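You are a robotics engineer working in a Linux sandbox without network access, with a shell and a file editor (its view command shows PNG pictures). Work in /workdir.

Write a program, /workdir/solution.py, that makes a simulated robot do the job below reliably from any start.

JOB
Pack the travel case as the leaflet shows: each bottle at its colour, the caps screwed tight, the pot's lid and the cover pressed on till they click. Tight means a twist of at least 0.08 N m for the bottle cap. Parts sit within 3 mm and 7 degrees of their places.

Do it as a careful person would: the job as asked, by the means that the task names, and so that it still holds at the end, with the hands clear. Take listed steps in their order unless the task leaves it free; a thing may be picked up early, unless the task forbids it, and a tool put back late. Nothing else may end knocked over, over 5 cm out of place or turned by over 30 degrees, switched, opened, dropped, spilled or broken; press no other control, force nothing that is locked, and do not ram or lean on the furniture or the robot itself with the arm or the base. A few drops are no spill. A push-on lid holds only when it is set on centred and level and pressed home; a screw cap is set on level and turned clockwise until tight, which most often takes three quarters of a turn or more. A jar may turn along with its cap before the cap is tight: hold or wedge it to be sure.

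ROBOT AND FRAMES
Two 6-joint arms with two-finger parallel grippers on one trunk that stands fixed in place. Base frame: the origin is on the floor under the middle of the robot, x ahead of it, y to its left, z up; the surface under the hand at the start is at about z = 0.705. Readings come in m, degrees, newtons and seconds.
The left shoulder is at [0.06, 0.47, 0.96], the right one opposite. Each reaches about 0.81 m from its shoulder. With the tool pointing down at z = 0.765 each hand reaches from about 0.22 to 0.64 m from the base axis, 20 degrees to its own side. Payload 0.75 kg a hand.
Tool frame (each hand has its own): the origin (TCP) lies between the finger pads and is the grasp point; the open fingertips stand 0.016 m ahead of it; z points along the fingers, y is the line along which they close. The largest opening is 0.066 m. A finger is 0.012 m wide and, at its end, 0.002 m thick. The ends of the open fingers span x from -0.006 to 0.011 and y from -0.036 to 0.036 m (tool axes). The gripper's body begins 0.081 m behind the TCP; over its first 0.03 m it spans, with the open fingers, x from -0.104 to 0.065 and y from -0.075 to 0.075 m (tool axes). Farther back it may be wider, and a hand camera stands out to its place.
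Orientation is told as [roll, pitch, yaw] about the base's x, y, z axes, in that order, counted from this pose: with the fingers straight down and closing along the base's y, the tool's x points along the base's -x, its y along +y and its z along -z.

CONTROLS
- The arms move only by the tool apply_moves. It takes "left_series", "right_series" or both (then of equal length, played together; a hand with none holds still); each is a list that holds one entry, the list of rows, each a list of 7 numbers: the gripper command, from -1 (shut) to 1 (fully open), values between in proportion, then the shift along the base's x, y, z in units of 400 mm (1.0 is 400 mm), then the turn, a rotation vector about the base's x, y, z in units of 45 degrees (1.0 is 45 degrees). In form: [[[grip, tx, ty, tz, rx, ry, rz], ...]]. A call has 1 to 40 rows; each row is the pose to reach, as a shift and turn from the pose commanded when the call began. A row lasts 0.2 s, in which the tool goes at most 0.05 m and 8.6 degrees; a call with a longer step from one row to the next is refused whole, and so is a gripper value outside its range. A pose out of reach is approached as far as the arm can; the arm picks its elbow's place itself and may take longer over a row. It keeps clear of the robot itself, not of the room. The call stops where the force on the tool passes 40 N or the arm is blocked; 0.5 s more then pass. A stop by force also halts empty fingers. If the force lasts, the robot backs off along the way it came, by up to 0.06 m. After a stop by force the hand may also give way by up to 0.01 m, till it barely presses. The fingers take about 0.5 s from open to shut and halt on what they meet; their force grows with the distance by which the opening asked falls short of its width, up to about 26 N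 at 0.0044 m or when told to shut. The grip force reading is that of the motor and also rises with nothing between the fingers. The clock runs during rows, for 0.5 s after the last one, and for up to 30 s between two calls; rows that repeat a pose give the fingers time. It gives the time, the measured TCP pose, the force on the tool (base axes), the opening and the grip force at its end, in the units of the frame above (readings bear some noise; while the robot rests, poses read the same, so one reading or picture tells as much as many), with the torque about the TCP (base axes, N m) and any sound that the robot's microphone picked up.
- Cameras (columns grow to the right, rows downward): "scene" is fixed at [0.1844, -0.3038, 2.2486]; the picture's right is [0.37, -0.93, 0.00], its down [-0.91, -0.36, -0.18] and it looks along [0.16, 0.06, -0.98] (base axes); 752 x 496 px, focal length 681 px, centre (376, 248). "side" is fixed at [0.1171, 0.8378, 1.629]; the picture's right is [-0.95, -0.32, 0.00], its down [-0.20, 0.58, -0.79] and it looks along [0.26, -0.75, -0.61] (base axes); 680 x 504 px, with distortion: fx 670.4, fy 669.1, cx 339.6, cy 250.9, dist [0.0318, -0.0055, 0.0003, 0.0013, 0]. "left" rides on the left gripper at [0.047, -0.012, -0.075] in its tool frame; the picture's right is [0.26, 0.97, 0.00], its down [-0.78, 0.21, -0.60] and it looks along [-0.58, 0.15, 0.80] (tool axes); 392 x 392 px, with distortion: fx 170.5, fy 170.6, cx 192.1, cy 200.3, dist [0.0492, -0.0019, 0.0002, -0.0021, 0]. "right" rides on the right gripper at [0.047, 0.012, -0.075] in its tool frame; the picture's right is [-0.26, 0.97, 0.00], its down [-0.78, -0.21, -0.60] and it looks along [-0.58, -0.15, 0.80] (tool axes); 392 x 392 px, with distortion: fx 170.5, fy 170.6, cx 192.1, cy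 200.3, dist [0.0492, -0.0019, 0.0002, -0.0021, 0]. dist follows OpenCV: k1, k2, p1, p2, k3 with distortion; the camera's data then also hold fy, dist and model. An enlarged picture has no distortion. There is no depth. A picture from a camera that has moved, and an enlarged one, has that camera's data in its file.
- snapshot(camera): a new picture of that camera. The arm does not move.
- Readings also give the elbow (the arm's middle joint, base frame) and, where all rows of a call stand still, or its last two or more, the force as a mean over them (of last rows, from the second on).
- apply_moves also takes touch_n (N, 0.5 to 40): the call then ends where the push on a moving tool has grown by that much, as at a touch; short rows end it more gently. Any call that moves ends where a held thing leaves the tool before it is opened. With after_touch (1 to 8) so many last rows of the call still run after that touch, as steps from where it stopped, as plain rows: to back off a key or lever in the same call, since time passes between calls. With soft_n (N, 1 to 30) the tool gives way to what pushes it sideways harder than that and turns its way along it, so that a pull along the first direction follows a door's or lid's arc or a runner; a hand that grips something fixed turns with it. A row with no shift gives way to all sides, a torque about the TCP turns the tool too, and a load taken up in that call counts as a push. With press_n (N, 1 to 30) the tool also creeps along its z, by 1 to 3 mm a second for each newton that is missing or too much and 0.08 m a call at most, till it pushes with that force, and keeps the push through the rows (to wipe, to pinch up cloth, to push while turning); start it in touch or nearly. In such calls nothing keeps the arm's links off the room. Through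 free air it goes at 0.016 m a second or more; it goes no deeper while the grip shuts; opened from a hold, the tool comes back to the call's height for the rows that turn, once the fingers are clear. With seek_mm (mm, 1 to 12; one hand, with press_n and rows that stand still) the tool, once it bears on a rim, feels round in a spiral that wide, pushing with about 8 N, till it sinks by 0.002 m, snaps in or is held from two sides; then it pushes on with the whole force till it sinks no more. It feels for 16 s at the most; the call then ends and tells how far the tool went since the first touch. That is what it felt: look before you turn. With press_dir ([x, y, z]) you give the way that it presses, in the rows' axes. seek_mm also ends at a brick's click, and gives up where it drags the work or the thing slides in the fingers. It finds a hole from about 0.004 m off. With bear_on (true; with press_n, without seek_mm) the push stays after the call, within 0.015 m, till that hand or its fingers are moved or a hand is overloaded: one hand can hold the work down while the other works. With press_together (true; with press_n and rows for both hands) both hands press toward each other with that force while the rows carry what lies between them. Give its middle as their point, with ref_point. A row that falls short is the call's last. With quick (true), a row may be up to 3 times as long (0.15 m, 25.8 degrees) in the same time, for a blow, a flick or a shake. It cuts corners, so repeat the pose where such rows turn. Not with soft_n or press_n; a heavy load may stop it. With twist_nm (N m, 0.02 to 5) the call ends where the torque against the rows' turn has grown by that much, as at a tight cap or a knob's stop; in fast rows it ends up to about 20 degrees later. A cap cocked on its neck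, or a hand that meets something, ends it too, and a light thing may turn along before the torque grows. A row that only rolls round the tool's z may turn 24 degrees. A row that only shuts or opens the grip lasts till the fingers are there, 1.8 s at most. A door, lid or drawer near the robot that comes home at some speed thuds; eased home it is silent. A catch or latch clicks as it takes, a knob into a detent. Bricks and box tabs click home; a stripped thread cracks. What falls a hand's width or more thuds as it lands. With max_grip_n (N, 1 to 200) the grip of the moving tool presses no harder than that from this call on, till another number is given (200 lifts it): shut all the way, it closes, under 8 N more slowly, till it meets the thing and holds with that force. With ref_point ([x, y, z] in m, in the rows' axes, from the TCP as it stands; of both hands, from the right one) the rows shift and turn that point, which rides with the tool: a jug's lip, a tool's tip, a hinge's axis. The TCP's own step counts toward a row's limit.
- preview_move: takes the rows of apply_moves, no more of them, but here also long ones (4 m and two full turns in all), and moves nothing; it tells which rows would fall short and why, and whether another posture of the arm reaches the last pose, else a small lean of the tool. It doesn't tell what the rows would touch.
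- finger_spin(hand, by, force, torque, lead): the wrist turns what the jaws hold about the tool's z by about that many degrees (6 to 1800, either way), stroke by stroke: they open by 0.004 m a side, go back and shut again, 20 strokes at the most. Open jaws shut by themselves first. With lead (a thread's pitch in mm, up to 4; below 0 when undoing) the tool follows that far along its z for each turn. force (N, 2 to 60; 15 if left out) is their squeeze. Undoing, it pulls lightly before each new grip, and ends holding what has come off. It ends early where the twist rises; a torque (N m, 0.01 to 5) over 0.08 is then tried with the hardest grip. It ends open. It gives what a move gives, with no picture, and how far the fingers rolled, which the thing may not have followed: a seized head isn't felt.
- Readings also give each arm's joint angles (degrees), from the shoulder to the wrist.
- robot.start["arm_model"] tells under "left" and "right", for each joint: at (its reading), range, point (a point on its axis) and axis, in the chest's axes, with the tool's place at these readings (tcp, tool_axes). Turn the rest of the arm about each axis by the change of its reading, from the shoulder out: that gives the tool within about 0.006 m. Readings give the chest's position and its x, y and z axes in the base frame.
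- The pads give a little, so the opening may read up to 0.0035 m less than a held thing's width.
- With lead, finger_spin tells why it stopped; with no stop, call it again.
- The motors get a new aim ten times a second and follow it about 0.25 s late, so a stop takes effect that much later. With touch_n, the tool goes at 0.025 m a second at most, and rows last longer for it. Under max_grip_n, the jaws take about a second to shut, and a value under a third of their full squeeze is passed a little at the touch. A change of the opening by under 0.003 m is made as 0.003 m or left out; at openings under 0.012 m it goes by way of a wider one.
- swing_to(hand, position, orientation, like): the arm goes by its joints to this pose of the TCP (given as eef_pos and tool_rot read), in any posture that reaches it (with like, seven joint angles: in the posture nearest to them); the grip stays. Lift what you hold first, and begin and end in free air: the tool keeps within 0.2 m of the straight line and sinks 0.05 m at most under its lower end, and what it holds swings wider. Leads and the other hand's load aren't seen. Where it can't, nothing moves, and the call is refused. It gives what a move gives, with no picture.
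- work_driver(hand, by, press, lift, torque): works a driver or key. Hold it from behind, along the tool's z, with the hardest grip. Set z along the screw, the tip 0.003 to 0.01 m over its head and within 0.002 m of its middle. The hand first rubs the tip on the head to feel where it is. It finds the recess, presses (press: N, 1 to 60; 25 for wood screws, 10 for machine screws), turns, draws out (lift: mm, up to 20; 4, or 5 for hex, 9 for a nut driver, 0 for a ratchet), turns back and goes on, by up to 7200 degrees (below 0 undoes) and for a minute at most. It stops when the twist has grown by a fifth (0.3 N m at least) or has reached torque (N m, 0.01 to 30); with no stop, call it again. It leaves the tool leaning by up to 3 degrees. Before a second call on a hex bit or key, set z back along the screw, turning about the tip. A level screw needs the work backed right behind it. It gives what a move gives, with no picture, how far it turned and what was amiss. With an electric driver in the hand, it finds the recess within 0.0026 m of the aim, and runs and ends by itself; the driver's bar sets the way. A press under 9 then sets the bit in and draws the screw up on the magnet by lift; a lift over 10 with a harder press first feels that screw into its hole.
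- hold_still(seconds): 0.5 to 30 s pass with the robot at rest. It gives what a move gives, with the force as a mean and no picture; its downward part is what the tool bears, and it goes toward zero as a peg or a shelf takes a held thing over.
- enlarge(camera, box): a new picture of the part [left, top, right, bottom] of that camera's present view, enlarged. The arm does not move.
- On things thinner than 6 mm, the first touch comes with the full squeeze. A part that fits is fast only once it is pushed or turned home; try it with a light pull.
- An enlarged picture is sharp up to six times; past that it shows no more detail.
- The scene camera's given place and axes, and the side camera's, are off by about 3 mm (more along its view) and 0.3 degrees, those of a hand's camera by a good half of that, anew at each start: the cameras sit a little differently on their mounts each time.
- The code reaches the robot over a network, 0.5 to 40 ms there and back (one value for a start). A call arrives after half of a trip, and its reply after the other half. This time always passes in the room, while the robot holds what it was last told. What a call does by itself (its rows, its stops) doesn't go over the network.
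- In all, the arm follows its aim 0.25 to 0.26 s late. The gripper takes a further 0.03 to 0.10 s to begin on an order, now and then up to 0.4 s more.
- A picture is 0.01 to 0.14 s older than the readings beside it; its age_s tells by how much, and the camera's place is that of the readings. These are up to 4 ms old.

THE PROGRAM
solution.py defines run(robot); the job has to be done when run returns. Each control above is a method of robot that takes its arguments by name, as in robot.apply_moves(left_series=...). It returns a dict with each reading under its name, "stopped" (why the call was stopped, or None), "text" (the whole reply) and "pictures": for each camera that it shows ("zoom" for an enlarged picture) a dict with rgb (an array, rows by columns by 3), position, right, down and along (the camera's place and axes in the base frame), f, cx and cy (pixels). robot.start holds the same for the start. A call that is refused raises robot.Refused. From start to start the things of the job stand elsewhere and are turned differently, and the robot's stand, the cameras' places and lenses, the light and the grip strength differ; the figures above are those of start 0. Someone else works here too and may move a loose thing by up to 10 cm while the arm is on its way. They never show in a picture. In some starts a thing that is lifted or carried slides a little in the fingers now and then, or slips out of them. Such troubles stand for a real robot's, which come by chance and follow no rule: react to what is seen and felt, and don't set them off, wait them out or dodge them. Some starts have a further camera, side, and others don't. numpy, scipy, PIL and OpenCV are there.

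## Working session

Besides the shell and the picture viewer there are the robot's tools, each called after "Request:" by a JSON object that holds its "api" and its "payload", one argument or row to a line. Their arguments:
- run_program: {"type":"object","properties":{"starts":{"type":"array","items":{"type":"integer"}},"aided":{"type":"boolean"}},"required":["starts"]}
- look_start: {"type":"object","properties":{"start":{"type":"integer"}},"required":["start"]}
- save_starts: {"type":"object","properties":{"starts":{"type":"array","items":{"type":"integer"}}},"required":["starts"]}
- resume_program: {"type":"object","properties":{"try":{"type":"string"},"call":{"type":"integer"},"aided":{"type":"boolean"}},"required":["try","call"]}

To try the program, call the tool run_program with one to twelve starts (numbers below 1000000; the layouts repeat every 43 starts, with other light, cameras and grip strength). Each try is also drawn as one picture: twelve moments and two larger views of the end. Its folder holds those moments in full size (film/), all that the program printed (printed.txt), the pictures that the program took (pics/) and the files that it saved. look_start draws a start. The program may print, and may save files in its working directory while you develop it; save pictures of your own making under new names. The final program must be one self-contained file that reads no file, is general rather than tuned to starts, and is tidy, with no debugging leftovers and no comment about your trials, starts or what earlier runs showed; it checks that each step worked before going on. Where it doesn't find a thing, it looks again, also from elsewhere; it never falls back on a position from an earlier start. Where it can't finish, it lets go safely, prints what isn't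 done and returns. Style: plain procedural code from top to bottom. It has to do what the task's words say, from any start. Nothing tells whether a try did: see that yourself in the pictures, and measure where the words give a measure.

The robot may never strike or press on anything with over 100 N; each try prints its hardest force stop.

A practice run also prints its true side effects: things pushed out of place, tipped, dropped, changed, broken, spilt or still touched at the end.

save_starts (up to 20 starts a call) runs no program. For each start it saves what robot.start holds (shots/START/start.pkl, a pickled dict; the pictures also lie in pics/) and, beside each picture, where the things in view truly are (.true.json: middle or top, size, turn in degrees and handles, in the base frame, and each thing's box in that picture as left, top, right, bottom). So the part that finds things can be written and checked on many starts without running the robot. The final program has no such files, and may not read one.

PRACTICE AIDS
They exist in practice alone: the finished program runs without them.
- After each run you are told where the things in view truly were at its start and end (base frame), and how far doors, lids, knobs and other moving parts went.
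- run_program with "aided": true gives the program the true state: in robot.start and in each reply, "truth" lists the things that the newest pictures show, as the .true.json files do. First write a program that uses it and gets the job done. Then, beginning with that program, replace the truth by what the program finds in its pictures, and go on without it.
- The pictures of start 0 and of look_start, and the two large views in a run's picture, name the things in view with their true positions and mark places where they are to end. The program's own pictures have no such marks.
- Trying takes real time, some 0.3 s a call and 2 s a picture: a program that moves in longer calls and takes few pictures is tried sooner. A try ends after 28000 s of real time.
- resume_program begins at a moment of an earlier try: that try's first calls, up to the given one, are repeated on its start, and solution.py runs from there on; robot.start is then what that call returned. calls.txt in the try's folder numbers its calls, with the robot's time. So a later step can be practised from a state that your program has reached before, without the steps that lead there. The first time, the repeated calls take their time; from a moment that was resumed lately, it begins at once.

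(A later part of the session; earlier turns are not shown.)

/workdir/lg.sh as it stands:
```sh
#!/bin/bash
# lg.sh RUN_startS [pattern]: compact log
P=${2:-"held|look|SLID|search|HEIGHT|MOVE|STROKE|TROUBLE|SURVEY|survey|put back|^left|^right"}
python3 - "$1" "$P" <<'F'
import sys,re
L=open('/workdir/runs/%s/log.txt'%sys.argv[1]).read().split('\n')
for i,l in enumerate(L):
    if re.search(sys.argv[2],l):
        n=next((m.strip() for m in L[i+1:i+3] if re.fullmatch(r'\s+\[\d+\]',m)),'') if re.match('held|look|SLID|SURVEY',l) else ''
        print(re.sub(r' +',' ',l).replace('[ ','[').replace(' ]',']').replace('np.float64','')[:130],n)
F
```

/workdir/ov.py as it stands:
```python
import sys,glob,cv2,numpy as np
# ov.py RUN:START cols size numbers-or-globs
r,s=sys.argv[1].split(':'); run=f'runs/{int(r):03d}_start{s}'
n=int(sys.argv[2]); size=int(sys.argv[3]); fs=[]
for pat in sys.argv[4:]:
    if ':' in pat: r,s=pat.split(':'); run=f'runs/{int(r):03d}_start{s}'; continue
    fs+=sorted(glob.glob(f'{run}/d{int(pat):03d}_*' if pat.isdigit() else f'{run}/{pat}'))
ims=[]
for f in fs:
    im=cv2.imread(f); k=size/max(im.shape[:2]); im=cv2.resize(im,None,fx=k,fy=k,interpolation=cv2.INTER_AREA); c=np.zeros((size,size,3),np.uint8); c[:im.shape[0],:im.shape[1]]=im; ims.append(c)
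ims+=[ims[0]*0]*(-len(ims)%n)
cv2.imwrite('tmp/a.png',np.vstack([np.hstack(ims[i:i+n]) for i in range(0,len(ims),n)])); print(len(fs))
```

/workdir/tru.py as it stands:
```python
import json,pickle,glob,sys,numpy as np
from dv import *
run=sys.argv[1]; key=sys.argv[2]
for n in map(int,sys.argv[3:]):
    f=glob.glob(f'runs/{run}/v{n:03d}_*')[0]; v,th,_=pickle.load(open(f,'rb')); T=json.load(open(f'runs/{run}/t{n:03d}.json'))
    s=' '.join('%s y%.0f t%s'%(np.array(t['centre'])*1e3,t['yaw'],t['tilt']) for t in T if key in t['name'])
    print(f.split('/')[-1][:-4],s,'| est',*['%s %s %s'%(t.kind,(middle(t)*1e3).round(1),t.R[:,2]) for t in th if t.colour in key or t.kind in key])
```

Request:
{"api": "run_program", "payload": {
  "starts": [45,47,49,66,52,59,67,68,69,61,62,70],
  "aided": true
}}

```text
start 45: the program ran to its end; ended at 2201 s after 1955 calls; force stops 1, the hardest at 41 N; side effects: tc pot is still touched; picture: runs/034_start45/film.png
truly, at the start (base frame, m): travel case middle [0.419, -0.097, 0.726], turned 77.0 degrees; pink travel bottle middle [0.524, 0.127, 0.75], turned 123.0 degrees; yellow travel bottle middle [0.438, 0.053, 0.75], turned -101.0 degrees; green travel bottle middle [0.378, 0.09, 0.75], turned -123.0 degrees; travel cream pot middle [0.324, -0.163, 0.729], turned -105.0 degrees; guest soap middle [0.335, -0.099, 0.739], turned 72.0 degrees; bottle cap middle [0.278, -0.063, 0.72], turned 21.0 degrees; bottle cap middle [0.326, -0.014, 0.72], turned -100.0 degrees; bottle cap middle [0.324, 0.102, 0.72], turned -96.0 degrees; pot lid middle [0.36, -0.326, 0.717], turned -67.0 degrees; clear case cover middle [0.523, -0.205, 0.759], turned -90.0 degrees; travel kit board middle [0.405, -0.07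, 0.708], turned -90.0 degrees; travel case leaflet middle [0.411, -0.596, 0.838], turned -108.0 degrees
truly, at the end (base frame, m): travel case middle [0.419, -0.099, 0.726], turned 75.0 degrees; pink travel bottle middle [0.4, -0.175, 0.756], turned 116.0 degrees; yellow travel bottle middle [0.408, -0.139, 0.756], turned 41.0 degrees; green travel bottle middle [0.418, -0.103, 0.756], turned -176.0 degrees; travel cream pot middle [0.427, -0.061, 0.76], turned -163.0 degrees; guest soap middle [0.335, -0.099, 0.739], turned 73.0 degrees; bottle cap middle [0.418, -0.103, 0.792], turned 127.0 degrees; bottle cap middle [0.4, -0.175, 0.792], turned 100.0 degrees; bottle cap middle [0.408, -0.139, 0.792], turned 128.0 degrees; pot lid middle [0.429, -0.062, 0.735], turned -46.0 degrees; clear case cover middle [0.523, -0.205, 0.759], turned -90.0 degrees; travel kit board middle [0.405, -0.07, 0.708], turned -90.0 degrees; cotton wipe middle [0.69, -0.283, 0.707], its own corners [[0.649, -0.333, 0.706], [0.714, -0.339, 0.708], [0.731, -0.232, 0.706], [0.665, -0.226, 0.707]], 100% lying open
Setback: the green cap lies otherwise than planned
Setback: the pot does not go into its place
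Setback: the pot does not go into its place
Setback: the pot does not go into its place
Setback: the pot does not go into its place
CRASH              ~~~~~~~~~~~~~~~~~~~~~~~^^^^^^^^^^^^^^^^^^^^^^^^^^^^^^^^^^^^^^^^^^^^^^^^^^^^^^^^^^^^^^^^
  File "solution.py", line 1857, in g
    if r.get('time_s',0)>s.cap: raise RuntimeError('dev time cap')
                                ^^^^^^^^^^^^^^^^^^^^^^^^^^^^^^^^^^
RuntimeError: dev time cap

start 47: the program ran to its end; ended at 1172 s after 881 calls; force stops 0; side effects: none; picture: runs/034_start47/film.png
truly, at the start (base frame, m): travel case middle [0.473, -0.116, 0.726], turned -91.0 degrees; pink travel bottle middle [0.583, 0.086, 0.75], turned 1.0 degrees; yellow travel bottle middle [0.549, 0.013, 0.75], turned -115.0 degrees; green travel bottle middle [0.482, 0.091, 0.75], turned -101.0 degrees; travel cream pot middle [0.337, -0.263, 0.729], turned -64.0 degrees; guest soap middle [0.552, -0.112, 0.739], turned 179.0 degrees; bottle cap middle [0.323, -0.092, 0.72], turned 42.0 degrees; bottle cap middle [0.326, -0.03, 0.72], turned 47.0 degrees; bottle cap middle [0.33, 0.152, 0.718], turned -63.0 degrees; pot lid middle [0.316, -0.335, 0.717], turned 19.0 degrees; clear case cover middle [0.613, -0.22, 0.739], turned -82.0 degrees; travel kit board middle [0.468, -0.116, 0.708], turned -91.0 degrees; travel case leaflet middle [0.465, -0.629, 0.838], turned -111.0 degrees; cotton wipe middle [0.74, -0.333, 0.707], its own corners [[0.699, -0.383, 0.706], [0.764, -0.389, 0.708], [0.781, -0.282, 0.706], [0.715, -0.276, 0.707]], 100% lying open
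truly, at the end (base frame, m): travel case middle [0.456, -0.137, 0.726], turned -66.0 degrees; pink travel bottle middle [0.425, -0.064, 0.756], turned -128.0 degrees; yellow travel bottle middle [0.44, -0.099, 0.756], turned 162.0 degrees; green travel bottle middle [0.455, -0.134, 0.756], turned -174.0 degrees; travel cream pot middle [0.471, -0.173, 0.747], turned 3.0 degrees; guest soap middle [0.488, -0.211, 0.749], turned 114.0 degrees; bottle cap middle [0.455, -0.134, 0.792], turned -112.0 degrees; bottle cap middle [0.425, -0.064, 0.792], turned -43.0 degrees; bottle cap middle [0.44, -0.099, 0.792], turned -173.0 degrees; pot lid middle [0.471, -0.173, 0.764], turned -37.0 degrees; clear case cover middle [0.456, -0.137, 0.777], turned -66.0 degrees; travel case leaflet middle [0.465, -0.629, 0.838], turned -111.0 degrees
Setback: the right arm was stopped on its way
Setback: the fingers met something on their way to the cover
The case is packed.

start 49: the program ran to its end; ended at 1306 s after 982 calls; force stops 0; side effects: none; picture: runs/034_start49/film.png
truly, at the start (base frame, m): travel case middle [0.359, -0.186, 0.726], turned -90.0 degrees; pink travel bottle middle [0.41, 0.07, 0.75], turned -30.0 degrees; yellow travel bottle middle [0.455, -0.029, 0.75], turned -158.0 degrees; green travel bottle middle [0.386, 0.007, 0.75], turned 145.0 degrees; travel cream pot middle [0.261, -0.281, 0.729], turned -111.0 degrees; guest soap middle [0.248, -0.126, 0.739], turned 61.0 degrees; bottle cap middle [0.282, -0.057, 0.72], turned 150.0 degrees; bottle cap middle [0.213, -0.011, 0.72], turned 37.0 degrees; bottle cap middle [0.278, 0.068, 0.72], turned 98.0 degrees; pot lid middle [0.202, -0.413, 0.717], turned 124.0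 degrees; clear case cover middle [0.489, -0.226, 0.739], turned 85.0 degrees; travel kit board middle [0.354, -0.186, 0.708], turned -90.0 degrees; cotton wipe middle [0.64, -0.383, 0.707], its own corners [[0.599, -0.433, 0.706], [0.664, -0.44, 0.708], [0.68, -0.333, 0.706], [0.615, -0.326, 0.707]], 100% lying open; travel case leaflet middle [0.362, -0.691, 0.838], turned -108.0 degrees; cotton wipe middle [0.676, -0.503, 0.726], its own corners [[0.68, -0.546, 0.724], [0.713, -0.488, 0.724], [0.714, -0.485, 0.726], [0.682, -0.543, 0.727]], 57% lying open
truly, at the end (base frame, m): travel case middle [0.345, -0.199, 0.726], turned -90.0 degrees; pink travel bottle middle [0.344, -0.12, 0.756], turned 50.0 degrees; yellow travel bottle middle [0.344, -0.158, 0.756], turned -36.0 degrees; green travel bottle middle [0.344, -0.196, 0.756], turned -79.0 degrees; travel cream pot middle [0.345, -0.238, 0.747], turned -143.0 degrees; guest soap middle [0.345, -0.279, 0.749], turned 90.0 degrees; bottle cap middle [0.344, -0.196, 0.792], turned 9.0 degrees; bottle cap middle [0.344, -0.158, 0.792], turned 55.0 degrees; bottle cap middle [0.344, -0.12, 0.792], turned -78.0 degrees; pot lid middle [0.345, -0.238, 0.764], turned 65.0 degrees; clear case cover middle [0.345, -0.199, 0.777], turned 90.0 degrees; travel case leaflet middle [0.362, -0.691, 0.838], turned -108.0 degrees
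The case is packed.
Unsure: the pink cap is screwed down, but its twist was not felt
Unsure: the yellow cap is screwed down, but its twist was not felt
Unsure: the green cap is screwed down, but its twist was not felt

start 66: the program ran to its end; ended at 1577 s after 1178 calls; force stops 0; side effects: none; picture: runs/034_start66/film.png
truly, at the start (base frame, m): travel case middle [0.454, -0.013, 0.726], turned 104.0 degrees; pink travel bottle middle [0.58, 0.235, 0.75], turned 18.0 degrees; yellow travel bottle middle [0.562, 0.113, 0.75], turned 81.0 degrees; green travel bottle middle [0.471, 0.21, 0.75], turned 75.0 degrees; travel cream pot middle [0.333, -0.135, 0.729], turned 106.0 degrees; guest soap middle [0.31, 0.017, 0.739], turned -162.0 degrees; bottle cap middle [0.365, 0.049, 0.72], turned -165.0 degrees; bottle cap middle [0.339, 0.158, 0.72], turned 62.0 degrees; bottle cap middle [0.417, 0.206, 0.72], turned -116.0 degrees; pot lid middle [0.401, -0.191, 0.717], turned 95.0 degrees; clear case cover middle [0.581, -0.102, 0.759], turned -89.0 degrees; travel kit board middle [0.461, 0.032, 0.708], turned -89.0 degrees; travel case leaflet middle [0.46, -0.505, 0.838], turned -111.0 degrees; cotton wipe middle [0.74, -0.233, 0.707], its own corners [[0.699, -0.283, 0.706], [0.764, -0.29, 0.708], [0.78, -0.183, 0.706], [0.715, -0.176, 0.707]], 100% lying open
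truly, at the end (base frame, m): travel case middle [0.44, -0.065, 0.726], turned 100.0 degrees; pink travel bottle middle [0.453, -0.143, 0.756], turned -90.0 degrees; yellow travel bottle middle [0.446, -0.105, 0.756], turned -141.0 degrees; green travel bottle middle [0.44, -0.068, 0.756], turned -71.0 degrees; travel cream pot middle [0.433, -0.027, 0.747], turned 56.0 degrees; guest soap middle [0.426, 0.014, 0.749], turned 100.0 degrees; bottle cap middle [0.44, -0.068, 0.792], turned -80.0 degrees; bottle cap middle [0.453, -0.143, 0.792], turned -168.0 degrees; bottle cap middle [0.446, -0.105, 0.792], turned 94.0 degrees; pot lid middle [0.433, -0.027, 0.764], turned -132.0 degrees; clear case cover middle [0.44, -0.065, 0.777], turned -80.0 degrees; travel case leaflet middle [0.46, -0.505, 0.838], turned -111.0 degrees
Setback: out of reach of the right arm
Setback: the cover lies otherwise than planned
Setback: the right arm was stopped on its way
The case is packed.

start 52: the program ran to its end; ended at 1269 s after 923 calls; force stops 1, the hardest at 42 N; side effects: none; picture: runs/034_start52/film.png
truly, at the start (base frame, m): travel case middle [0.417, -0.124, 0.726], turned 167.0 degrees; pink travel bottle middle [0.572, 0.115, 0.75], turned 107.0 degrees; yellow travel bottle middle [0.548, 0.012, 0.75], turned 30.0 degrees; green travel bottle middle [0.43, 0.126, 0.75], turned 86.0 degrees; travel cream pot middle [0.348, -0.289, 0.729], turned -134.0 degrees; guest soap middle [0.509, -0.293, 0.739], turned 4.0 degrees; bottle cap middle [0.36, -0.02, 0.72], turned -90.0 degrees; bottle cap middle [0.325, 0.04, 0.72], turned 150.0 degrees; bottle cap middle [0.3, 0.116, 0.72], turned -46.0 degrees; pot lid middle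 [0.359, -0.375, 0.717], turned 91.0 degrees; clear case cover middle [0.593, -0.221, 0.739], turned 95.0 degrees; travel kit board middle [0.455, -0.12, 0.708], turned -90.0 degrees; travel case leaflet middle [0.445, -0.644, 0.838], turned -110.0 degrees
truly, at the end (base frame, m): travel case middle [0.417, -0.128, 0.726], turned 166.0 degrees; pink travel bottle middle [0.493, -0.148, 0.756], turned 15.0 degrees; yellow travel bottle middle [0.456, -0.138, 0.756], turned -47.0 degrees; green travel bottle middle [0.419, -0.129, 0.756], turned -123.0 degrees; travel cream pot middle [0.378, -0.118, 0.747], turned -14.0 degrees; guest soap middle [0.34, -0.108, 0.749], turned 166.0 degrees; bottle cap middle [0.419, -0.129, 0.792], turned -81.0 degrees; bottle cap middle [0.493, -0.148, 0.792], turned -155.0 degrees; bottle cap middle [0.456, -0.138, 0.792], turned 9.0 degrees; pot lid middle [0.378, -0.118, 0.764], turned -22.0 degrees; clear case cover middle [0.417, -0.128, 0.777], turned 166.0 degrees; travel case leaflet middle [0.445, -0.644, 0.838], turned -110.0 degrees
Setback: the lid lies otherwise than planned
The case is packed.

start 59: the program ran to its end; ended at 1295 s after 951 calls; force stops 0; side effects: none; picture: runs/034_start59/film.png
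truly, at the start (base frame, m): travel case middle [0.4, -0.037, 0.726], turned -91.0 degrees; pink travel bottle middle [0.523, 0.207, 0.75], turned 27.0 degrees; yellow travel bottle middle [0.426, 0.138, 0.75], turned 18.0 degrees; green travel bottle middle [0.407, 0.208, 0.75], turned -92.0 degrees; travel cream pot middle [0.244, -0.185, 0.729], turned 96.0 degrees; guest soap middle [0.295, -0.098, 0.739], turned -8.0 degrees; bottle cap middle [0.311, 0.018, 0.72], turned -62.0 degrees; bottle cap middle [0.308, 0.102, 0.72], turned 76.0 degrees; bottle cap middle [0.358, 0.162, 0.72], turned 99.0 degrees; pot lid middle [0.324, -0.275, 0.717], turned 50.0 degrees; clear case cover middle [0.535, -0.09, 0.739], turned 82.0 degrees; travel kit board middle [0.395, -0.037, 0.708], turned -91.0 degrees
truly, at the end (base frame, m): travel case middle [0.388, -0.008, 0.726], turned -93.0 degrees; pink travel bottle middle [0.391, 0.071, 0.756], turned -79.0 degrees; yellow travel bottle middle [0.389, 0.034, 0.756], turned -97.0 degrees; green travel bottle middle [0.388, -0.005, 0.756], turned 148.0 degrees; travel cream pot middle [0.386, -0.047, 0.747], turned 50.0 degrees; guest soap middle [0.385, -0.088, 0.749], turned 87.0 degrees; bottle cap middle [0.391, 0.071, 0.792], turned 1.0 degrees; bottle cap middle [0.388, -0.005, 0.792], turned -54.0 degrees; bottle cap middle [0.389, 0.034, 0.792], turned 149.0 degrees; pot lid middle [0.386, -0.047, 0.764], turned -57.0 degrees; clear case cover middle [0.388, -0.008, 0.777], turned 88.0 degrees; travel case leaflet middle [0.418, -0.553, 0.838], turned -108.0 degrees
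Setback: the bottle is not in the fingers as it should be
Setback: the cap is not in the fingers as it should be
The case is packed.
Unsure: the pink cap is screwed down, but its twist was not felt
Unsure: the yellow cap is screwed down, but its twist was not felt

start 67: the program ran to its end; ended at 1215 s after 958 calls; force stops 0; side effects: none; picture: runs/034_start67/film.png
truly, at the start (base frame, m): travel case middle [0.41, -0.07, 0.726], turned -90.0 degrees; pink travel bottle middle [0.529, 0.131, 0.75], turned 47.0 degrees; yellow travel bottle middle [0.494, 0.065, 0.75], turned -70.0 degrees; green travel bottle middle [0.41, 0.15, 0.75], turned -90.0 degrees; travel cream pot middle [0.341, -0.119, 0.729], turned -67.0 degrees; guest soap middle [0.55, -0.211, 0.739], turned -109.0 degrees; bottle cap middle [0.271, 0.018, 0.72], turned -15.0 degrees; bottle cap middle [0.353, 0.106, 0.72], turned -64.0 degrees; bottle cap middle [0.332, 0.203, 0.714], turned -127.0 degrees; pot lid middle [0.266, -0.231, 0.717], turned -48.0 degrees; clear case cover middle [0.58, -0.142, 0.738], turned -8.0 degrees; travel kit board middle [0.405, -0.07, 0.708], turned -90.0 degrees
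truly, at the end (base frame, m): travel case middle [0.409, -0.067, 0.726], turned -77.0 degrees; pink travel bottle middle [0.392, 0.01, 0.756], turned 59.0 degrees; yellow travel bottle middle [0.4, -0.028, 0.756], turned 144.0 degrees; green travel bottle middle [0.409, -0.064, 0.756], turned 48.0 degrees; travel cream pot middle [0.417, -0.105, 0.747], turned -130.0 degrees; guest soap middle [0.425, -0.146, 0.749], turned 103.0 degrees; bottle cap middle [0.4, -0.028, 0.792], turned -2.0 degrees; bottle cap middle [0.392, 0.01, 0.792], turned -135.0 degrees; bottle cap middle [0.409, -0.064, 0.792], turned -180.0 degrees; pot lid middle [0.417, -0.105, 0.765], turned -170.0 degrees; clear case cover middle [0.409, -0.067, 0.777], turned -77.0 degrees; travel case leaflet middle [0.418, -0.582, 0.838], turned -106.0 degrees
The case is packed.

start 68: the program ran to its end; ended at 1112 s after 821 calls; force stops 0; side effects: none; picture: runs/034_start68/film.png
truly, at the start (base frame, m): travel case middle [0.49, 0.006, 0.726], turned -173.0 degrees; pink travel bottle middle [0.526, 0.297, 0.721], turned 1.0 degrees; yellow travel bottle middle [0.551, 0.097, 0.75], turned 124.0 degrees; green travel bottle middle [0.46, 0.2, 0.75], turned -90.0 degrees; travel cream pot middle [0.327, -0.192, 0.729], turned -69.0 degrees; guest soap middle [0.461, -0.273, 0.739], turned 168.0 degrees; bottle cap middle [0.303, 0.021, 0.72], turned 37.0 degrees; bottle cap middle [0.312, 0.141, 0.72], turned 94.0 degrees; bottle cap middle [0.406, 0.169, 0.72], turned -112.0 degrees; pot lid middle [0.323, -0.265, 0.717], turned 1.0 degrees; clear case cover middle [0.573, -0.155, 0.759], turned -90.0 degrees; travel kit board middle [0.455, -0.02,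 0.708], turned -90.0 degrees; travel case leaflet middle [0.448, -0.55, 0.838], turned -108.0 degrees
truly, at the end (base frame, m): travel case middle [0.429, 0.084, 0.726], turned -129.0 degrees; pink travel bottle middle [0.478, 0.146, 0.756], turned 143.0 degrees; yellow travel bottle middle [0.455, 0.116, 0.756], turned 177.0 degrees; green travel bottle middle [0.431, 0.086, 0.756], turned -91.0 degrees; travel cream pot middle [0.404, 0.054, 0.747], turned 158.0 degrees; guest soap middle [0.379, 0.022, 0.749], turned -129.0 degrees; bottle cap middle [0.455, 0.116, 0.792], turned 22.0 degrees; bottle cap middle [0.478, 0.146, 0.792], turned -13.0 degrees; bottle cap middle [0.431, 0.086, 0.792], turned -170.0 degrees; pot lid middle [0.404, 0.054, 0.764], turned -149.0 degrees; clear case cover middle [0.429, 0.084, 0.777], turned -129.0 degrees; travel case leaflet middle [0.448, -0.55, 0.838], turned -108.0 degrees
The case is packed.

start 69: the program ran to its end; ended at 1561 s after 1239 calls; force stops 0; side effects: none; picture: runs/034_start69/film.png
truly, at the start (base frame, m): travel case middle [0.36, -0.17, 0.726], turned -90.0 degrees; pink travel bottle middle [0.419, 0.15, 0.721], turned 3.0 degrees; yellow travel bottle middle [0.501, -0.034, 0.75], turned -88.0 degrees; green travel bottle middle [0.337, 0.006, 0.75], turned -119.0 degrees; travel cream pot middle [0.316, -0.313, 0.729], turned 101.0 degrees; guest soap middle [0.323, -0.386, 0.739], turned -174.0 degrees; bottle cap middle [0.279, -0.091, 0.72], turned -67.0 degrees; bottle cap middle [0.268, -0.01, 0.72], turned -90.0 degrees; bottle cap middle [0.255, 0.061, 0.72], turned -13.0 degrees; pot lid middle [0.236, -0.367, 0.717], turned -110.0 degrees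; clear case cover middle [0.515, -0.293, 0.739], turned -7.0 degrees; travel kit board middle [0.355, -0.17, 0.708], turned -90.0 degrees; travel case leaflet middle [0.351, -0.692, 0.838], turned -111.0 degrees
truly, at the end (base frame, m): travel case middle [0.35, -0.179, 0.726], turned -91.0 degrees; pink travel bottle middle [0.35, -0.1, 0.756], turned 165.0 degrees; yellow travel bottle middle [0.35, -0.138, 0.756], turned 158.0 degrees; green travel bottle middle [0.349, -0.176, 0.756], turned 82.0 degrees; travel cream pot middle [0.349, -0.217, 0.747], turned 145.0 degrees; guest soap middle [0.348, -0.258, 0.749], turned -91.0 degrees; bottle cap middle [0.35, -0.1, 0.792], turned -136.0 degrees; bottle cap middle [0.35, -0.138, 0.792], turned 142.0 degrees; bottle cap middle [0.349, -0.176, 0.792], turned -126.0 degrees; pot lid middle [0.349, -0.217, 0.764], turned -172.0 degrees; clear case cover middle [0.35, -0.179, 0.777], turned 89.0 degrees; travel case leaflet middle [0.351, -0.692, 0.838], turned -111.0 degrees
Setback: the pink bottle is not where it was
Setback: the pink bottle does not go into its place
The case is packed.
Unsure: the pink cap is screwed down, but its twist was not felt

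start 61: the program ran to its end; ended at 1300 s after 939 calls; force stops 0; side effects: none; picture: runs/034_start61/film.png
truly, at the start (base frame, m): travel case middle [0.41, -0.07, 0.726], turned -90.0 degrees; pink travel bottle middle [0.541, 0.109, 0.75], turned 11.0 degrees; yellow travel bottle middle [0.475, 0.053, 0.75], turned -113.0 degrees; green travel bottle middle [0.41, 0.15, 0.75], turned -90.0 degrees; travel cream pot middle [0.322, -0.221, 0.729], turned 40.0 degrees; guest soap middle [0.251, -0.308, 0.739], turned -103.0 degrees; bottle cap middle [0.314, -0.013, 0.72], turned 132.0 degrees; bottle cap middle [0.299, 0.066, 0.72], turned 83.0 degrees; bottle cap middle [0.349, 0.16, 0.72], turned 20.0 degrees; pot lid middle [0.315, -0.309, 0.717], turned -17.0 degrees; clear case cover middle [0.536, -0.18, 0.739], turned -54.0 degrees; travel kit board middle [0.405, -0.07, 0.708], turned -90.0 degrees; travel case leaflet middle [0.424, -0.587, 0.838], turned -112.0 degrees; cotton wipe middle [0.69, -0.283, 0.707], its own corners [[0.649, -0.333, 0.706], [0.714, -0.34, 0.708], [0.73, -0.233, 0.706], [0.665, -0.226, 0.707]], 100% lying open
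truly, at the end (base frame, m): travel case middle [0.391, -0.074, 0.726], turned -91.0 degrees; pink travel bottle middle [0.392, 0.005, 0.756], turned 150.0 degrees; yellow travel bottle middle [0.391, -0.034, 0.756], turned 19.0 degrees; green travel bottle middle [0.391, -0.072, 0.756], turned 16.0 degrees; travel cream pot middle [0.391, -0.113, 0.747], turned -37.0 degrees; guest soap middle [0.39, -0.155, 0.749], turned 89.0 degrees; bottle cap middle [0.391, -0.072, 0.792], turned 45.0 degrees; bottle cap middle [0.392, 0.005, 0.792], turned -24.0 degrees; bottle cap middle [0.391, -0.034, 0.792], turned 104.0 degrees; pot lid middle [0.391, -0.113, 0.764], turned -121.0 degrees; clear case cover middle [0.391, -0.074, 0.777], turned -91.0 degrees; travel case leaflet middle [0.424, -0.587, 0.838], turned -112.0 degrees
The case is packed.
Unsure: the yellow cap is screwed down, but its twist was not felt
Unsure: the green cap is screwed down, but its twist was not felt

start 62: the program ran to its end; ended at 1738 s after 1331 calls; force stops 0; side effects: none; picture: runs/034_start62/film.png
truly, at the start (base frame, m): travel case middle [0.461, -0.076, 0.726], turned -93.0 degrees; pink travel bottle middle [0.584, 0.205, 0.744], turned 175.0 degrees; yellow travel bottle middle [0.506, 0.077, 0.75], turned -115.0 degrees; green travel bottle middle [0.484, 0.178, 0.75], turned -100.0 degrees; travel cream pot middle [0.358, -0.107, 0.729], turned 128.0 degrees; guest soap middle [0.382, -0.317, 0.739], turned 28.0 degrees; bottle cap middle [0.39, 0.053, 0.72], turned 115.0 degrees; bottle cap middle [0.301, 0.103, 0.718], turned 14.0 degrees; bottle cap middle [0.425, 0.195, 0.718], turned -49.0 degrees; pot lid middle [0.381, -0.247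, 0.717], turned -25.0 degrees; clear case cover middle [0.551, -0.221, 0.739], turned 80.0 degrees; travel kit board middle [0.456, -0.076, 0.708], turned -93.0 degrees
truly, at the end (base frame, m): travel case middle [0.429, -0.121, 0.726], turned -82.0 degrees; pink travel bottle middle [0.417, -0.043, 0.756], turned 140.0 degrees; yellow travel bottle middle [0.423, -0.081, 0.756], turned 19.0 degrees; green travel bottle middle [0.428, -0.118, 0.756], turned -30.0 degrees; travel cream pot middle [0.434, -0.16, 0.747], turned -120.0 degrees; guest soap middle [0.44, -0.201, 0.749], turned -81.0 degrees; bottle cap middle [0.417, -0.043, 0.792], turned 58.0 degrees; bottle cap middle [0.428, -0.118, 0.792], turned -177.0 degrees; bottle cap middle [0.423, -0.081, 0.792], turned -84.0 degrees; pot lid middle [0.434, -0.16, 0.764], turned -137.0 degrees; clear case cover middle [0.429, -0.121, 0.777], turned 98.0 degrees; travel case leaflet middle [0.462, -0.598, 0.838], turned -109.0 degrees
Setback: the cap is not in the fingers as it should be
Setback: no way was found to the next thing
The case is packed.

start 70: the program ran to its end; ended at 1292 s after 1042 calls; force stops 0; side effects: none; picture: runs/034_start70/film.png
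truly, at the start (base frame, m): travel case middle [0.408, -0.034, 0.726], turned -89.0 degrees; pink travel bottle middle [0.548, 0.153, 0.75], turned 31.0 degrees; yellow travel bottle middle [0.48, 0.046, 0.75], turned 144.0 degrees; green travel bottle middle [0.441, 0.277, 0.721], turned -2.0 degrees; travel cream pot middle [0.335, -0.11, 0.729], turned 157.0 degrees; guest soap middle [0.338, -0.283, 0.739], turned 88.0 degrees; bottle cap middle [0.251, -0.002, 0.72], turned -6.0 degrees; bottle cap middle [0.286, 0.108, 0.72], turned -32.0 degrees; bottle cap middle [0.292, 0.195, 0.72], turned -121.0 degrees; pot lid middle [0.263, -0.214, 0.717], turned 65.0 degrees; clear case cover middle [0.543, -0.125, 0.739], turned -86.0 degrees; travel kit board middle [0.403, -0.034, 0.708], turned -89.0 degrees; travel case leaflet middle [0.407, -0.548, 0.838], turned -107.0 degrees; cotton wipe middle [0.69, -0.233, 0.707], its own corners [[0.649, -0.283, 0.706], [0.714, -0.29, 0.708], [0.73, -0.183, 0.706], [0.665, -0.176, 0.707]], 100% lying open
truly, at the end (base frame, m): travel case middle [0.395, -0.028, 0.726], turned -77.0 degrees; pink travel bottle middle [0.376, 0.049, 0.756], turned -28.0 degrees; yellow travel bottle middle [0.385, 0.012, 0.756], turned 19.0 degrees; green travel bottle middle [0.394, -0.024, 0.756], turned -110.0 degrees; travel cream pot middle [0.404, -0.065, 0.747], turned -99.0 degrees; guest soap middle [0.413, -0.106, 0.749], turned -76.0 degrees; bottle cap middle [0.394, -0.024, 0.792], turned 173.0 degrees; bottle cap middle [0.385, 0.012, 0.792], turned -44.0 degrees; bottle cap middle [0.376, 0.049, 0.792], turned -94.0 degrees; pot lid middle [0.404, -0.065, 0.764], turned -43.0 degrees; clear case cover middle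 [0.395, -0.028, 0.777], turned -77.0 degrees; travel case leaflet middle [0.407, -0.548, 0.838], turned -107.0 degrees
Setback: the pink bottle does not go into its place
The case is packed.
Unsure: the green cap is screwed down, but its twist was not felt
```

```bash
cd /workdir; for s in 45 52 69; do echo == $s; ./lg.sh 034_start$s "FLIP|MOVE (lid|pot|green cap|pink cap)|TROUBLE|HALT|hollow|look (lid|green cap|pink cap)|put back|SURVEY \['|SLID|searched" | cut -c1-135 | uniq | head -48; done
```

```text
== 45
FLIP green cap left 
look green cap [-0.1 -1.9 1.2] [-0. 0. 0.] 0.99 [2]
FLIP green cap left 
look green cap [0.1 -1.1 -0.1] [-0. 0. -0.5] 0.90 [6]
FLIPPED green cap 
FLIP lid right 
look lid [0.2 -0.2 0.7] [-0. -0. 0.] 0.78 [10]
HALT 1 [43.7 45. 110.2 -41.7 63. 155.7] [46.4 42.8 109.2 -41.6 63.5 154.6] ['stops so far: 1, the hardest at 41 N', 'stopped in ro 
FLIP lid right 
look lid [0.7 -2. 0.9] [-0. -0. -0.9] 0.81 [14]
FLIPPED lid 
 hollow cap 0.98 2.52 
SURVEY ['lid'] [17]
 hollow cap 0.98 2.51 
SURVEY ['lid'] [21]
 hollow cap 0.98 2.54 
SURVEY ['lid'] [29]
 hollow cap 0.98 2.54 
 hollow cap 0.98 2.52 
MOVE pink cap right True 0.025 t552 
look pink cap [-0.3 0.6 0.4] [-0. -0. 0.] 0.99 [46]
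SLID [1. 0. -5.6] [-0.2 0.3 -0.] 1.00 [58]
look pink cap [0.6 0.2 0.2] [0. -0. -0.] 1.00 [59]
look pink cap [-0.1 -1.8 -0.3] [0. 0. 0.] 0.99 [61]
 hollow cap 0.98 2.45 
 hollow cap 0.98 2.49 
SLID [2.2 0. -7.4] [-0.2 -1.6 -0.] 1.00 [81]
 hollow lid 0.99 1.65 
 hollow cap 0.98 2.62 
MOVE green cap right True 0.025 t939 
 hollow cap 0.94 1.74 
look green cap [0.8 -0.2 0.8] [-0. -180. -0.] 1.00 [86]
TROUBLE the green cap lies otherwise than planned 
 hollow cap -0.98 0.92 
MOVE green cap left False 0.025 t960 
 hollow cap -0.43 2.55 
look green cap [-0.3 -0.6 0.2] [-0. 0. -0.] 1.00 [88]
 hollow lid 0.99 1.59 
MOVE green cap left False 0.025 t1013 
look green cap [-1. 1. 0.5] [0. -0. -0.5] 1.00 [92]
MOVE green cap right True 0.025 t1058 
look green cap [-0.5 0.1 0.5] [0. -0. 0.] 1.00 [96]
look green cap [0.6 0.2 0.2] [-0. 0. -0.] 1.00 [109]
look green cap [0.6 -1.6 -0.1] [0. -0. 0.] 0.99 [111]
SURVEY ['lid'] [112]
MOVE pot right True 0.038 t1214 
TROUBLE the pot does not go into its place 
SURVEY ['lid'] [135]
== 52
FLIP lid None 
FLIPPED lid 
 hollow lid -0.98 1.02 
 hollow lid -0.98 1.01 
SLID [6.3 0.1 -0.8] [-1.8 20.4 0.3] 0.51 [19]
 hollow lid -0.98 1.01 
MOVE pink cap right True 0.025 t321 
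look pink cap [-0.5 0.1 0.2] [-0. -0. 0.] 1.00 [31]
look pink cap [0.3 0.4 0.2] [-0. 0. -0.] 0.97 [45]
look pink cap [-0. -1. -0.1] [0. 0. 0.] 1.00 [47]
 hollow lid -0.98 1.01 
 hollow lid -0.98 1.02 
MOVE green cap right True 0.025 t663 
look green cap [-0.9 0.1 0.2] [-0. -0. 0.] 1.00 [70]
look green cap [1.3 1. 0.4] [-0. 0. 0.] 1.00 [83]
look green cap [-0.7 -1.5 -0.3] [0. 0. 0.] 1.00 [85]
 hollow lid -0.98 1.01 
MOVE pot right True 0.038 t805 
 hollow lid -0.98 1.01 
MOVE lid right False 0.038 t860 
 hollow lid -0.45 1.00 
look lid [-0.5 -0.2 -0.1] [-0. -0. -0.] 0.94 [95]
HALT 1 [37.3 43.7 113.5 -36.1 58.3 160.4] [39.5 41.7 112.4 -35.3 59.4 159.1] ['stops so far: 1, the hardest at 42 N', 'stopped in  
 hollow lid 0.22 1.14 
MOVE lid right True 0.038 t914 
 hollow lid 0.94 1.74 
look lid [-3.6 0.2 0.9] [-155.5 -90.6 -0.] 0.97 [99]
TROUBLE the lid lies otherwise than planned 
 hollow lid -0.22 1.15 
MOVE lid right True 0.038 t941 
look lid [2.9 -1. 0.4] [0. -0. -1.1] 0.90 [101]
SLID [-0.9 -0.2 2.6] [0.8 9.3 0.3] 0.98 [103]
look lid [-0.7 0.1 -0.1] [-0. -0. -0.] 1.00 [113]
== 69
SURVEY ['lid'] [1]
FLIP pink cap right 
look pink cap [2.1 -0.1 -0.7] [-0. 0. 0.] 1.00 [2]
SURVEY ['lid'] [5]
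FLIP pink cap right 
look pink cap [-0.9 -0.5 -0.8] [-1.7 -0.1 -0.4] 0.88 [6]
SLID [0.4 0. 0.8] [0.4 0.7 -0.1] 0.98 [7]
FLIPPED pink cap 
 hollow cap 0.80 2.44 
SURVEY ['lid'] [9]
searched pink bottle None 
TROUBLE the pink bottle is not where it was 
 hollow cap -0.80 2.45 
SURVEY ['pink bottle', 'lid'] [11]
SLID [-3. -0.1 0.4] [0.4 -9.3 -0.1] 0.99 [13]
SLID [2.3 -0.1 -0.5] [0.9 9.2 0.1] 0.96 [16]
 hollow cap -0.80 2.45 
SURVEY ['lid'] [22]
 hollow cap -0.80 2.44 
SURVEY ['lid'] [30]
TROUBLE the pink bottle does not go into its place 
 hollow cap -0.80 2.30 
SURVEY ['lid'] [53]
searched pink bottle ((0.6568421052631579), array([-3.2, 0.2, -1.4])) 
 hollow cap -0.80 2.34 
SURVEY ['lid'] [61]
MOVE pink cap left False 0.025 t651 
 hollow cap -0.89 2.29 
look pink cap [-2.9 -1.9 -0.2] [-0. -0. 0.] 1.00 [62]
SURVEY ['lid'] [65]
MOVE pink cap left False 0.025 t704 
look pink cap [-0.8 -2. -0.] [-0. 0. 0.1] 0.94 [66]
SURVEY ['lid'] [69]
MOVE pink cap right True 0.025 t752 
look pink cap [3.2 0.5 -0.5] [0. 0. 0.] 1.00 [70]
look pink cap [1.1 0.8 0.4] [0. 0. -0.] 0.98 [85]
look pink cap [-0.4 -0.3 -0.2] [-0. 0. 0.] 1.00 [87]
SURVEY ['lid'] [88]
SURVEY ['lid'] [105]
MOVE green cap left False 0.025 t1089 
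look green cap [-1.7 -1.6 -0.] [0. -0. 0.] 1.00 [106]
SURVEY ['lid'] [109]
MOVE green cap right True 0.025 t1136 
look green cap [1.7 -0.6 -0.5] [0. 0. 0.] 0.98 [110]
look green cap [1.4 0.9 0.2] [-0. 0. 0.] 0.97 [125]
look green cap [-0.4 -0.4 0.1] [0. 0. -0.] 1.00 [127]
SURVEY ['lid'] [128]
MOVE pot right True 0.038 t1310 
```

```bash
cd /workdir && grep -B14 -A8 "^HALT" runs/034_start45/log.txt | tr -s ' ' | cut -c1-260 | head -30; python3 tru.py 034_start45 lid 9 10 11 12 13 14 15 16 17 | cut -c1-150; python3 ov.py 34:45 4 480 10 12 13 14 16 17 34:52 97 98
```

```text
held cap [ 0.2 0. -0.1] [-0.1 -0.4 -0. ] 0.95
 [8]
 low14 t187 z23.2 [ 0.2 1. -0.7] [0.2 0.1 0. ] Fz6 Mz0.03 w23.6 
 low9 t188 z19.5 [ 0.2 0.6 -1.5] [ 0.2 -0. -0. ] Fz6 Mz0.00 w23.6 
 low5 t189 z18.8 [-0.6 1.3 -5.3] [ 0.6 0.3 -0. ] Fz13 Mz0.01 w23.6 
 open t192 z22.2 [-1.2 1.1 -3.4] [ 0.2 -0.1 -0.2] Fz-6 Mz-0.08 w32.6 
FLIPPED green cap
 survey green cap 0.85 [-1.3 3.7 0. ]
SURVEY []
 [9]
PLAN lid 16.6 [('r', 24, 28, -31), ('r', 17, 42, -6)] 316 0.0
FLIP lid right
look lid [ 0.2 -0.2 0.7] [-0. -0. 0.] 0.78
 [10]
HALT 1 [ 43.7 45. 110.2 -41.7 63. 155.7] [ 46.4 42.8 109.2 -41.6 63.5 154.6] ['stops so far: 1, the hardest at 41 N', 'stopped in row 1 (right hand): the force on the tool passed its limit at 41 N (the readings are from after the stop); the commanded pose is n
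 at t221 z18.8 [0. 0. 0.] [0. 0. 0.] Fz4 Mz-0.06 w46.2 {'stopped': 'stopped in row 1 (right hand): the force on the tool passed its limit at 41 N (the reading'}
 shut t223 z19.8 [ 0.2 0.6 -1. ] [0.3 0. 0.1] Fz2 Mz0.06 w36.8 
 lifted t224 z41.5 [1. 1.6 2.3] [ 0.4 -0.1 -0. ] Fz-7 Mz0.13 w36.8 
held lid [ 0.4 -0. 0.1] [ 0.5 -0.1 -0.1] 0.63
 [11]
held lid [ 0.3 -0. -0.2] [-0.1 0.6 0.1] 0.51
 [12]
 low14 t235 z35.0 [ 0.5 -0.7 -1.1] [-0. -0.1 -0. ] Fz5 Mz0.15 w36.8 
v009_survey [ 360. -326.  717.] y-67 t0 | est lid [ 355.4 -322.7  717.4] [ 0. -0. -1.]
v010_lid [ 360. -326.  717.] y-67 t0 | est lid [ 355.6 -322.9  718.1] [ 0. -0. -1.]
v011_held [ 360. -327.  740.] y-66 t1 | est lid [ 356.2 -323.9  740.5] [ 0.01 -0.   -1.  ]
v012_held [ 285. -311.  756.] y10 t90 | est lid [ 282.4 -307.1  756.8] [-0.18  0.98  0.01]
v013_survey [ 285. -310.  730.] y10 t90 | est lid [ 279.1 -304.9  730. ] [-0.17  0.98  0.  ]
v014_lid [ 285. -310.  730.] y10 t90 | est lid [ 279.8 -306.9  730.9] [-0.16  0.99 -0.  ]
v015_held [ 285. -309.  756.] y10 t90 | est lid [ 280.2 -305.4  756.1] [-0.16  0.99  0.01]
v016_held [428. -59. 790.] y-52 t179 | est lid [423.2 -55.  790.6] [ 0. -0.  1.]
v017_survey [428. -59. 735.] y-51 t180 | est lid [422.6 -54.8 717.5] [-0. -0.  1.]
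8
```

View /workdir/tmp/a.png

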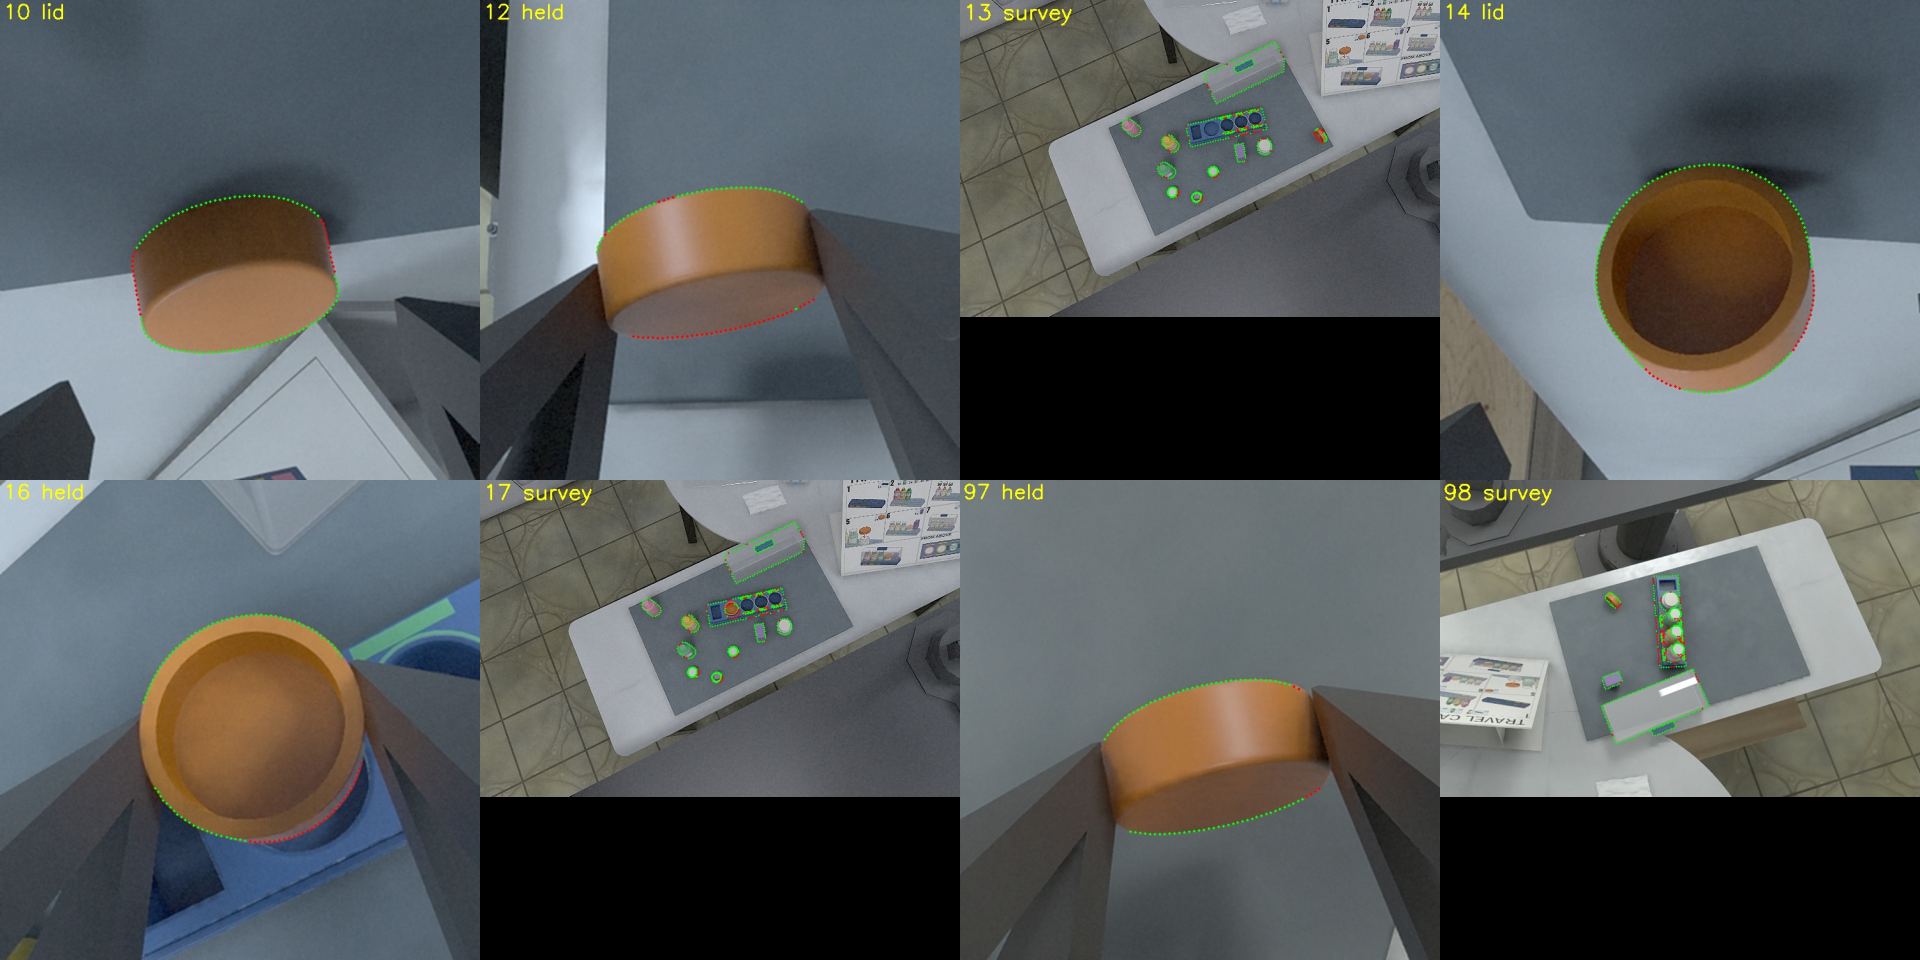

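```bash
cd /workdir; ls; wc -l src/*.py; cat build.sh; cat ed.py; cat lg.sh
```

```text
__pycache__
bak
build.sh
conv.py
core.py
dev.py
dv.py
ed.py
fitshape.py
lg.sh
mock.py
mont2.py
old
ov.py
pics
raw.py
runs
shots
solution.py
src
start0
t1.py
tab2.py
tang.py
tcase.py
tcov.py
tcov2.py
tcov3.py
tleaf.py
tmp
top.py
tplan.py
tru.py
ts.sh
tsee.py
tsurvey.py
ttw.py
why.py
  207 src/a_arm.py
  165 src/b_shapes.py
  228 src/c_vision.py
  170 src/e_route.py
   92 src/f_calib.py
  268 src/g_find.py
  227 src/h_plan.py
  362 src/i_handle.py
  107 src/w_main.py
   51 src/x_dev.py
   33 src/x_exp.py
   24 src/x_flip.py
   15 src/x_mosaic.py
 1949 total
#!/bin/bash
# usage: build.sh [extra parts]  -> solution.py
cd /workdir; cat $(ls src/[a-w]_*.py) $(for f in "$@"; do echo src/$f.py; done) > solution.py; python3 -m py_compile solution.py
cat $(ls src/[a-w]_*.py) > core.py
def sub(f,a,b,n=1):
    f='/workdir/src/'+f+'.py'; s=open(f).read(); assert a in s,(f,a); open(f,'w').write(s.replace(a,b) if n==0 else s.replace(a,b,n))
def swap(f,first,nxt,new):
    """replaces from `first` up to `nxt` (None: end of file)"""
    f='/workdir/src/'+f+'.py'; s=open(f).read(); a=s.index(first); b=len(s) if nxt is None else s.index(nxt,a+1); open(f,'w').write(s[:a]+new+s[b:])
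#!/bin/bash
# lg.sh RUN_startS [pattern]: compact log
P=${2:-"held|look|SLID|search|HEIGHT|MOVE|STROKE|TROUBLE|SURVEY|survey|put back|^left|^right"}
python3 - "$1" "$P" <<'F'
import sys,re
L=open('/workdir/runs/%s/log.txt'%sys.argv[1]).read().split('\n')
for i,l in enumerate(L):
    if re.search(sys.argv[2],l):
        n=next((m.strip() for m in L[i+1:i+3] if re.fullmatch(r'\s+\[\d+\]',m)),'') if re.match('held|look|SLID|SURVEY',l) else ''
        print(re.sub(r' +',' ',l).replace('[ ','[').replace(' ]',']').replace('np.float64','')[:130],n)
F
```

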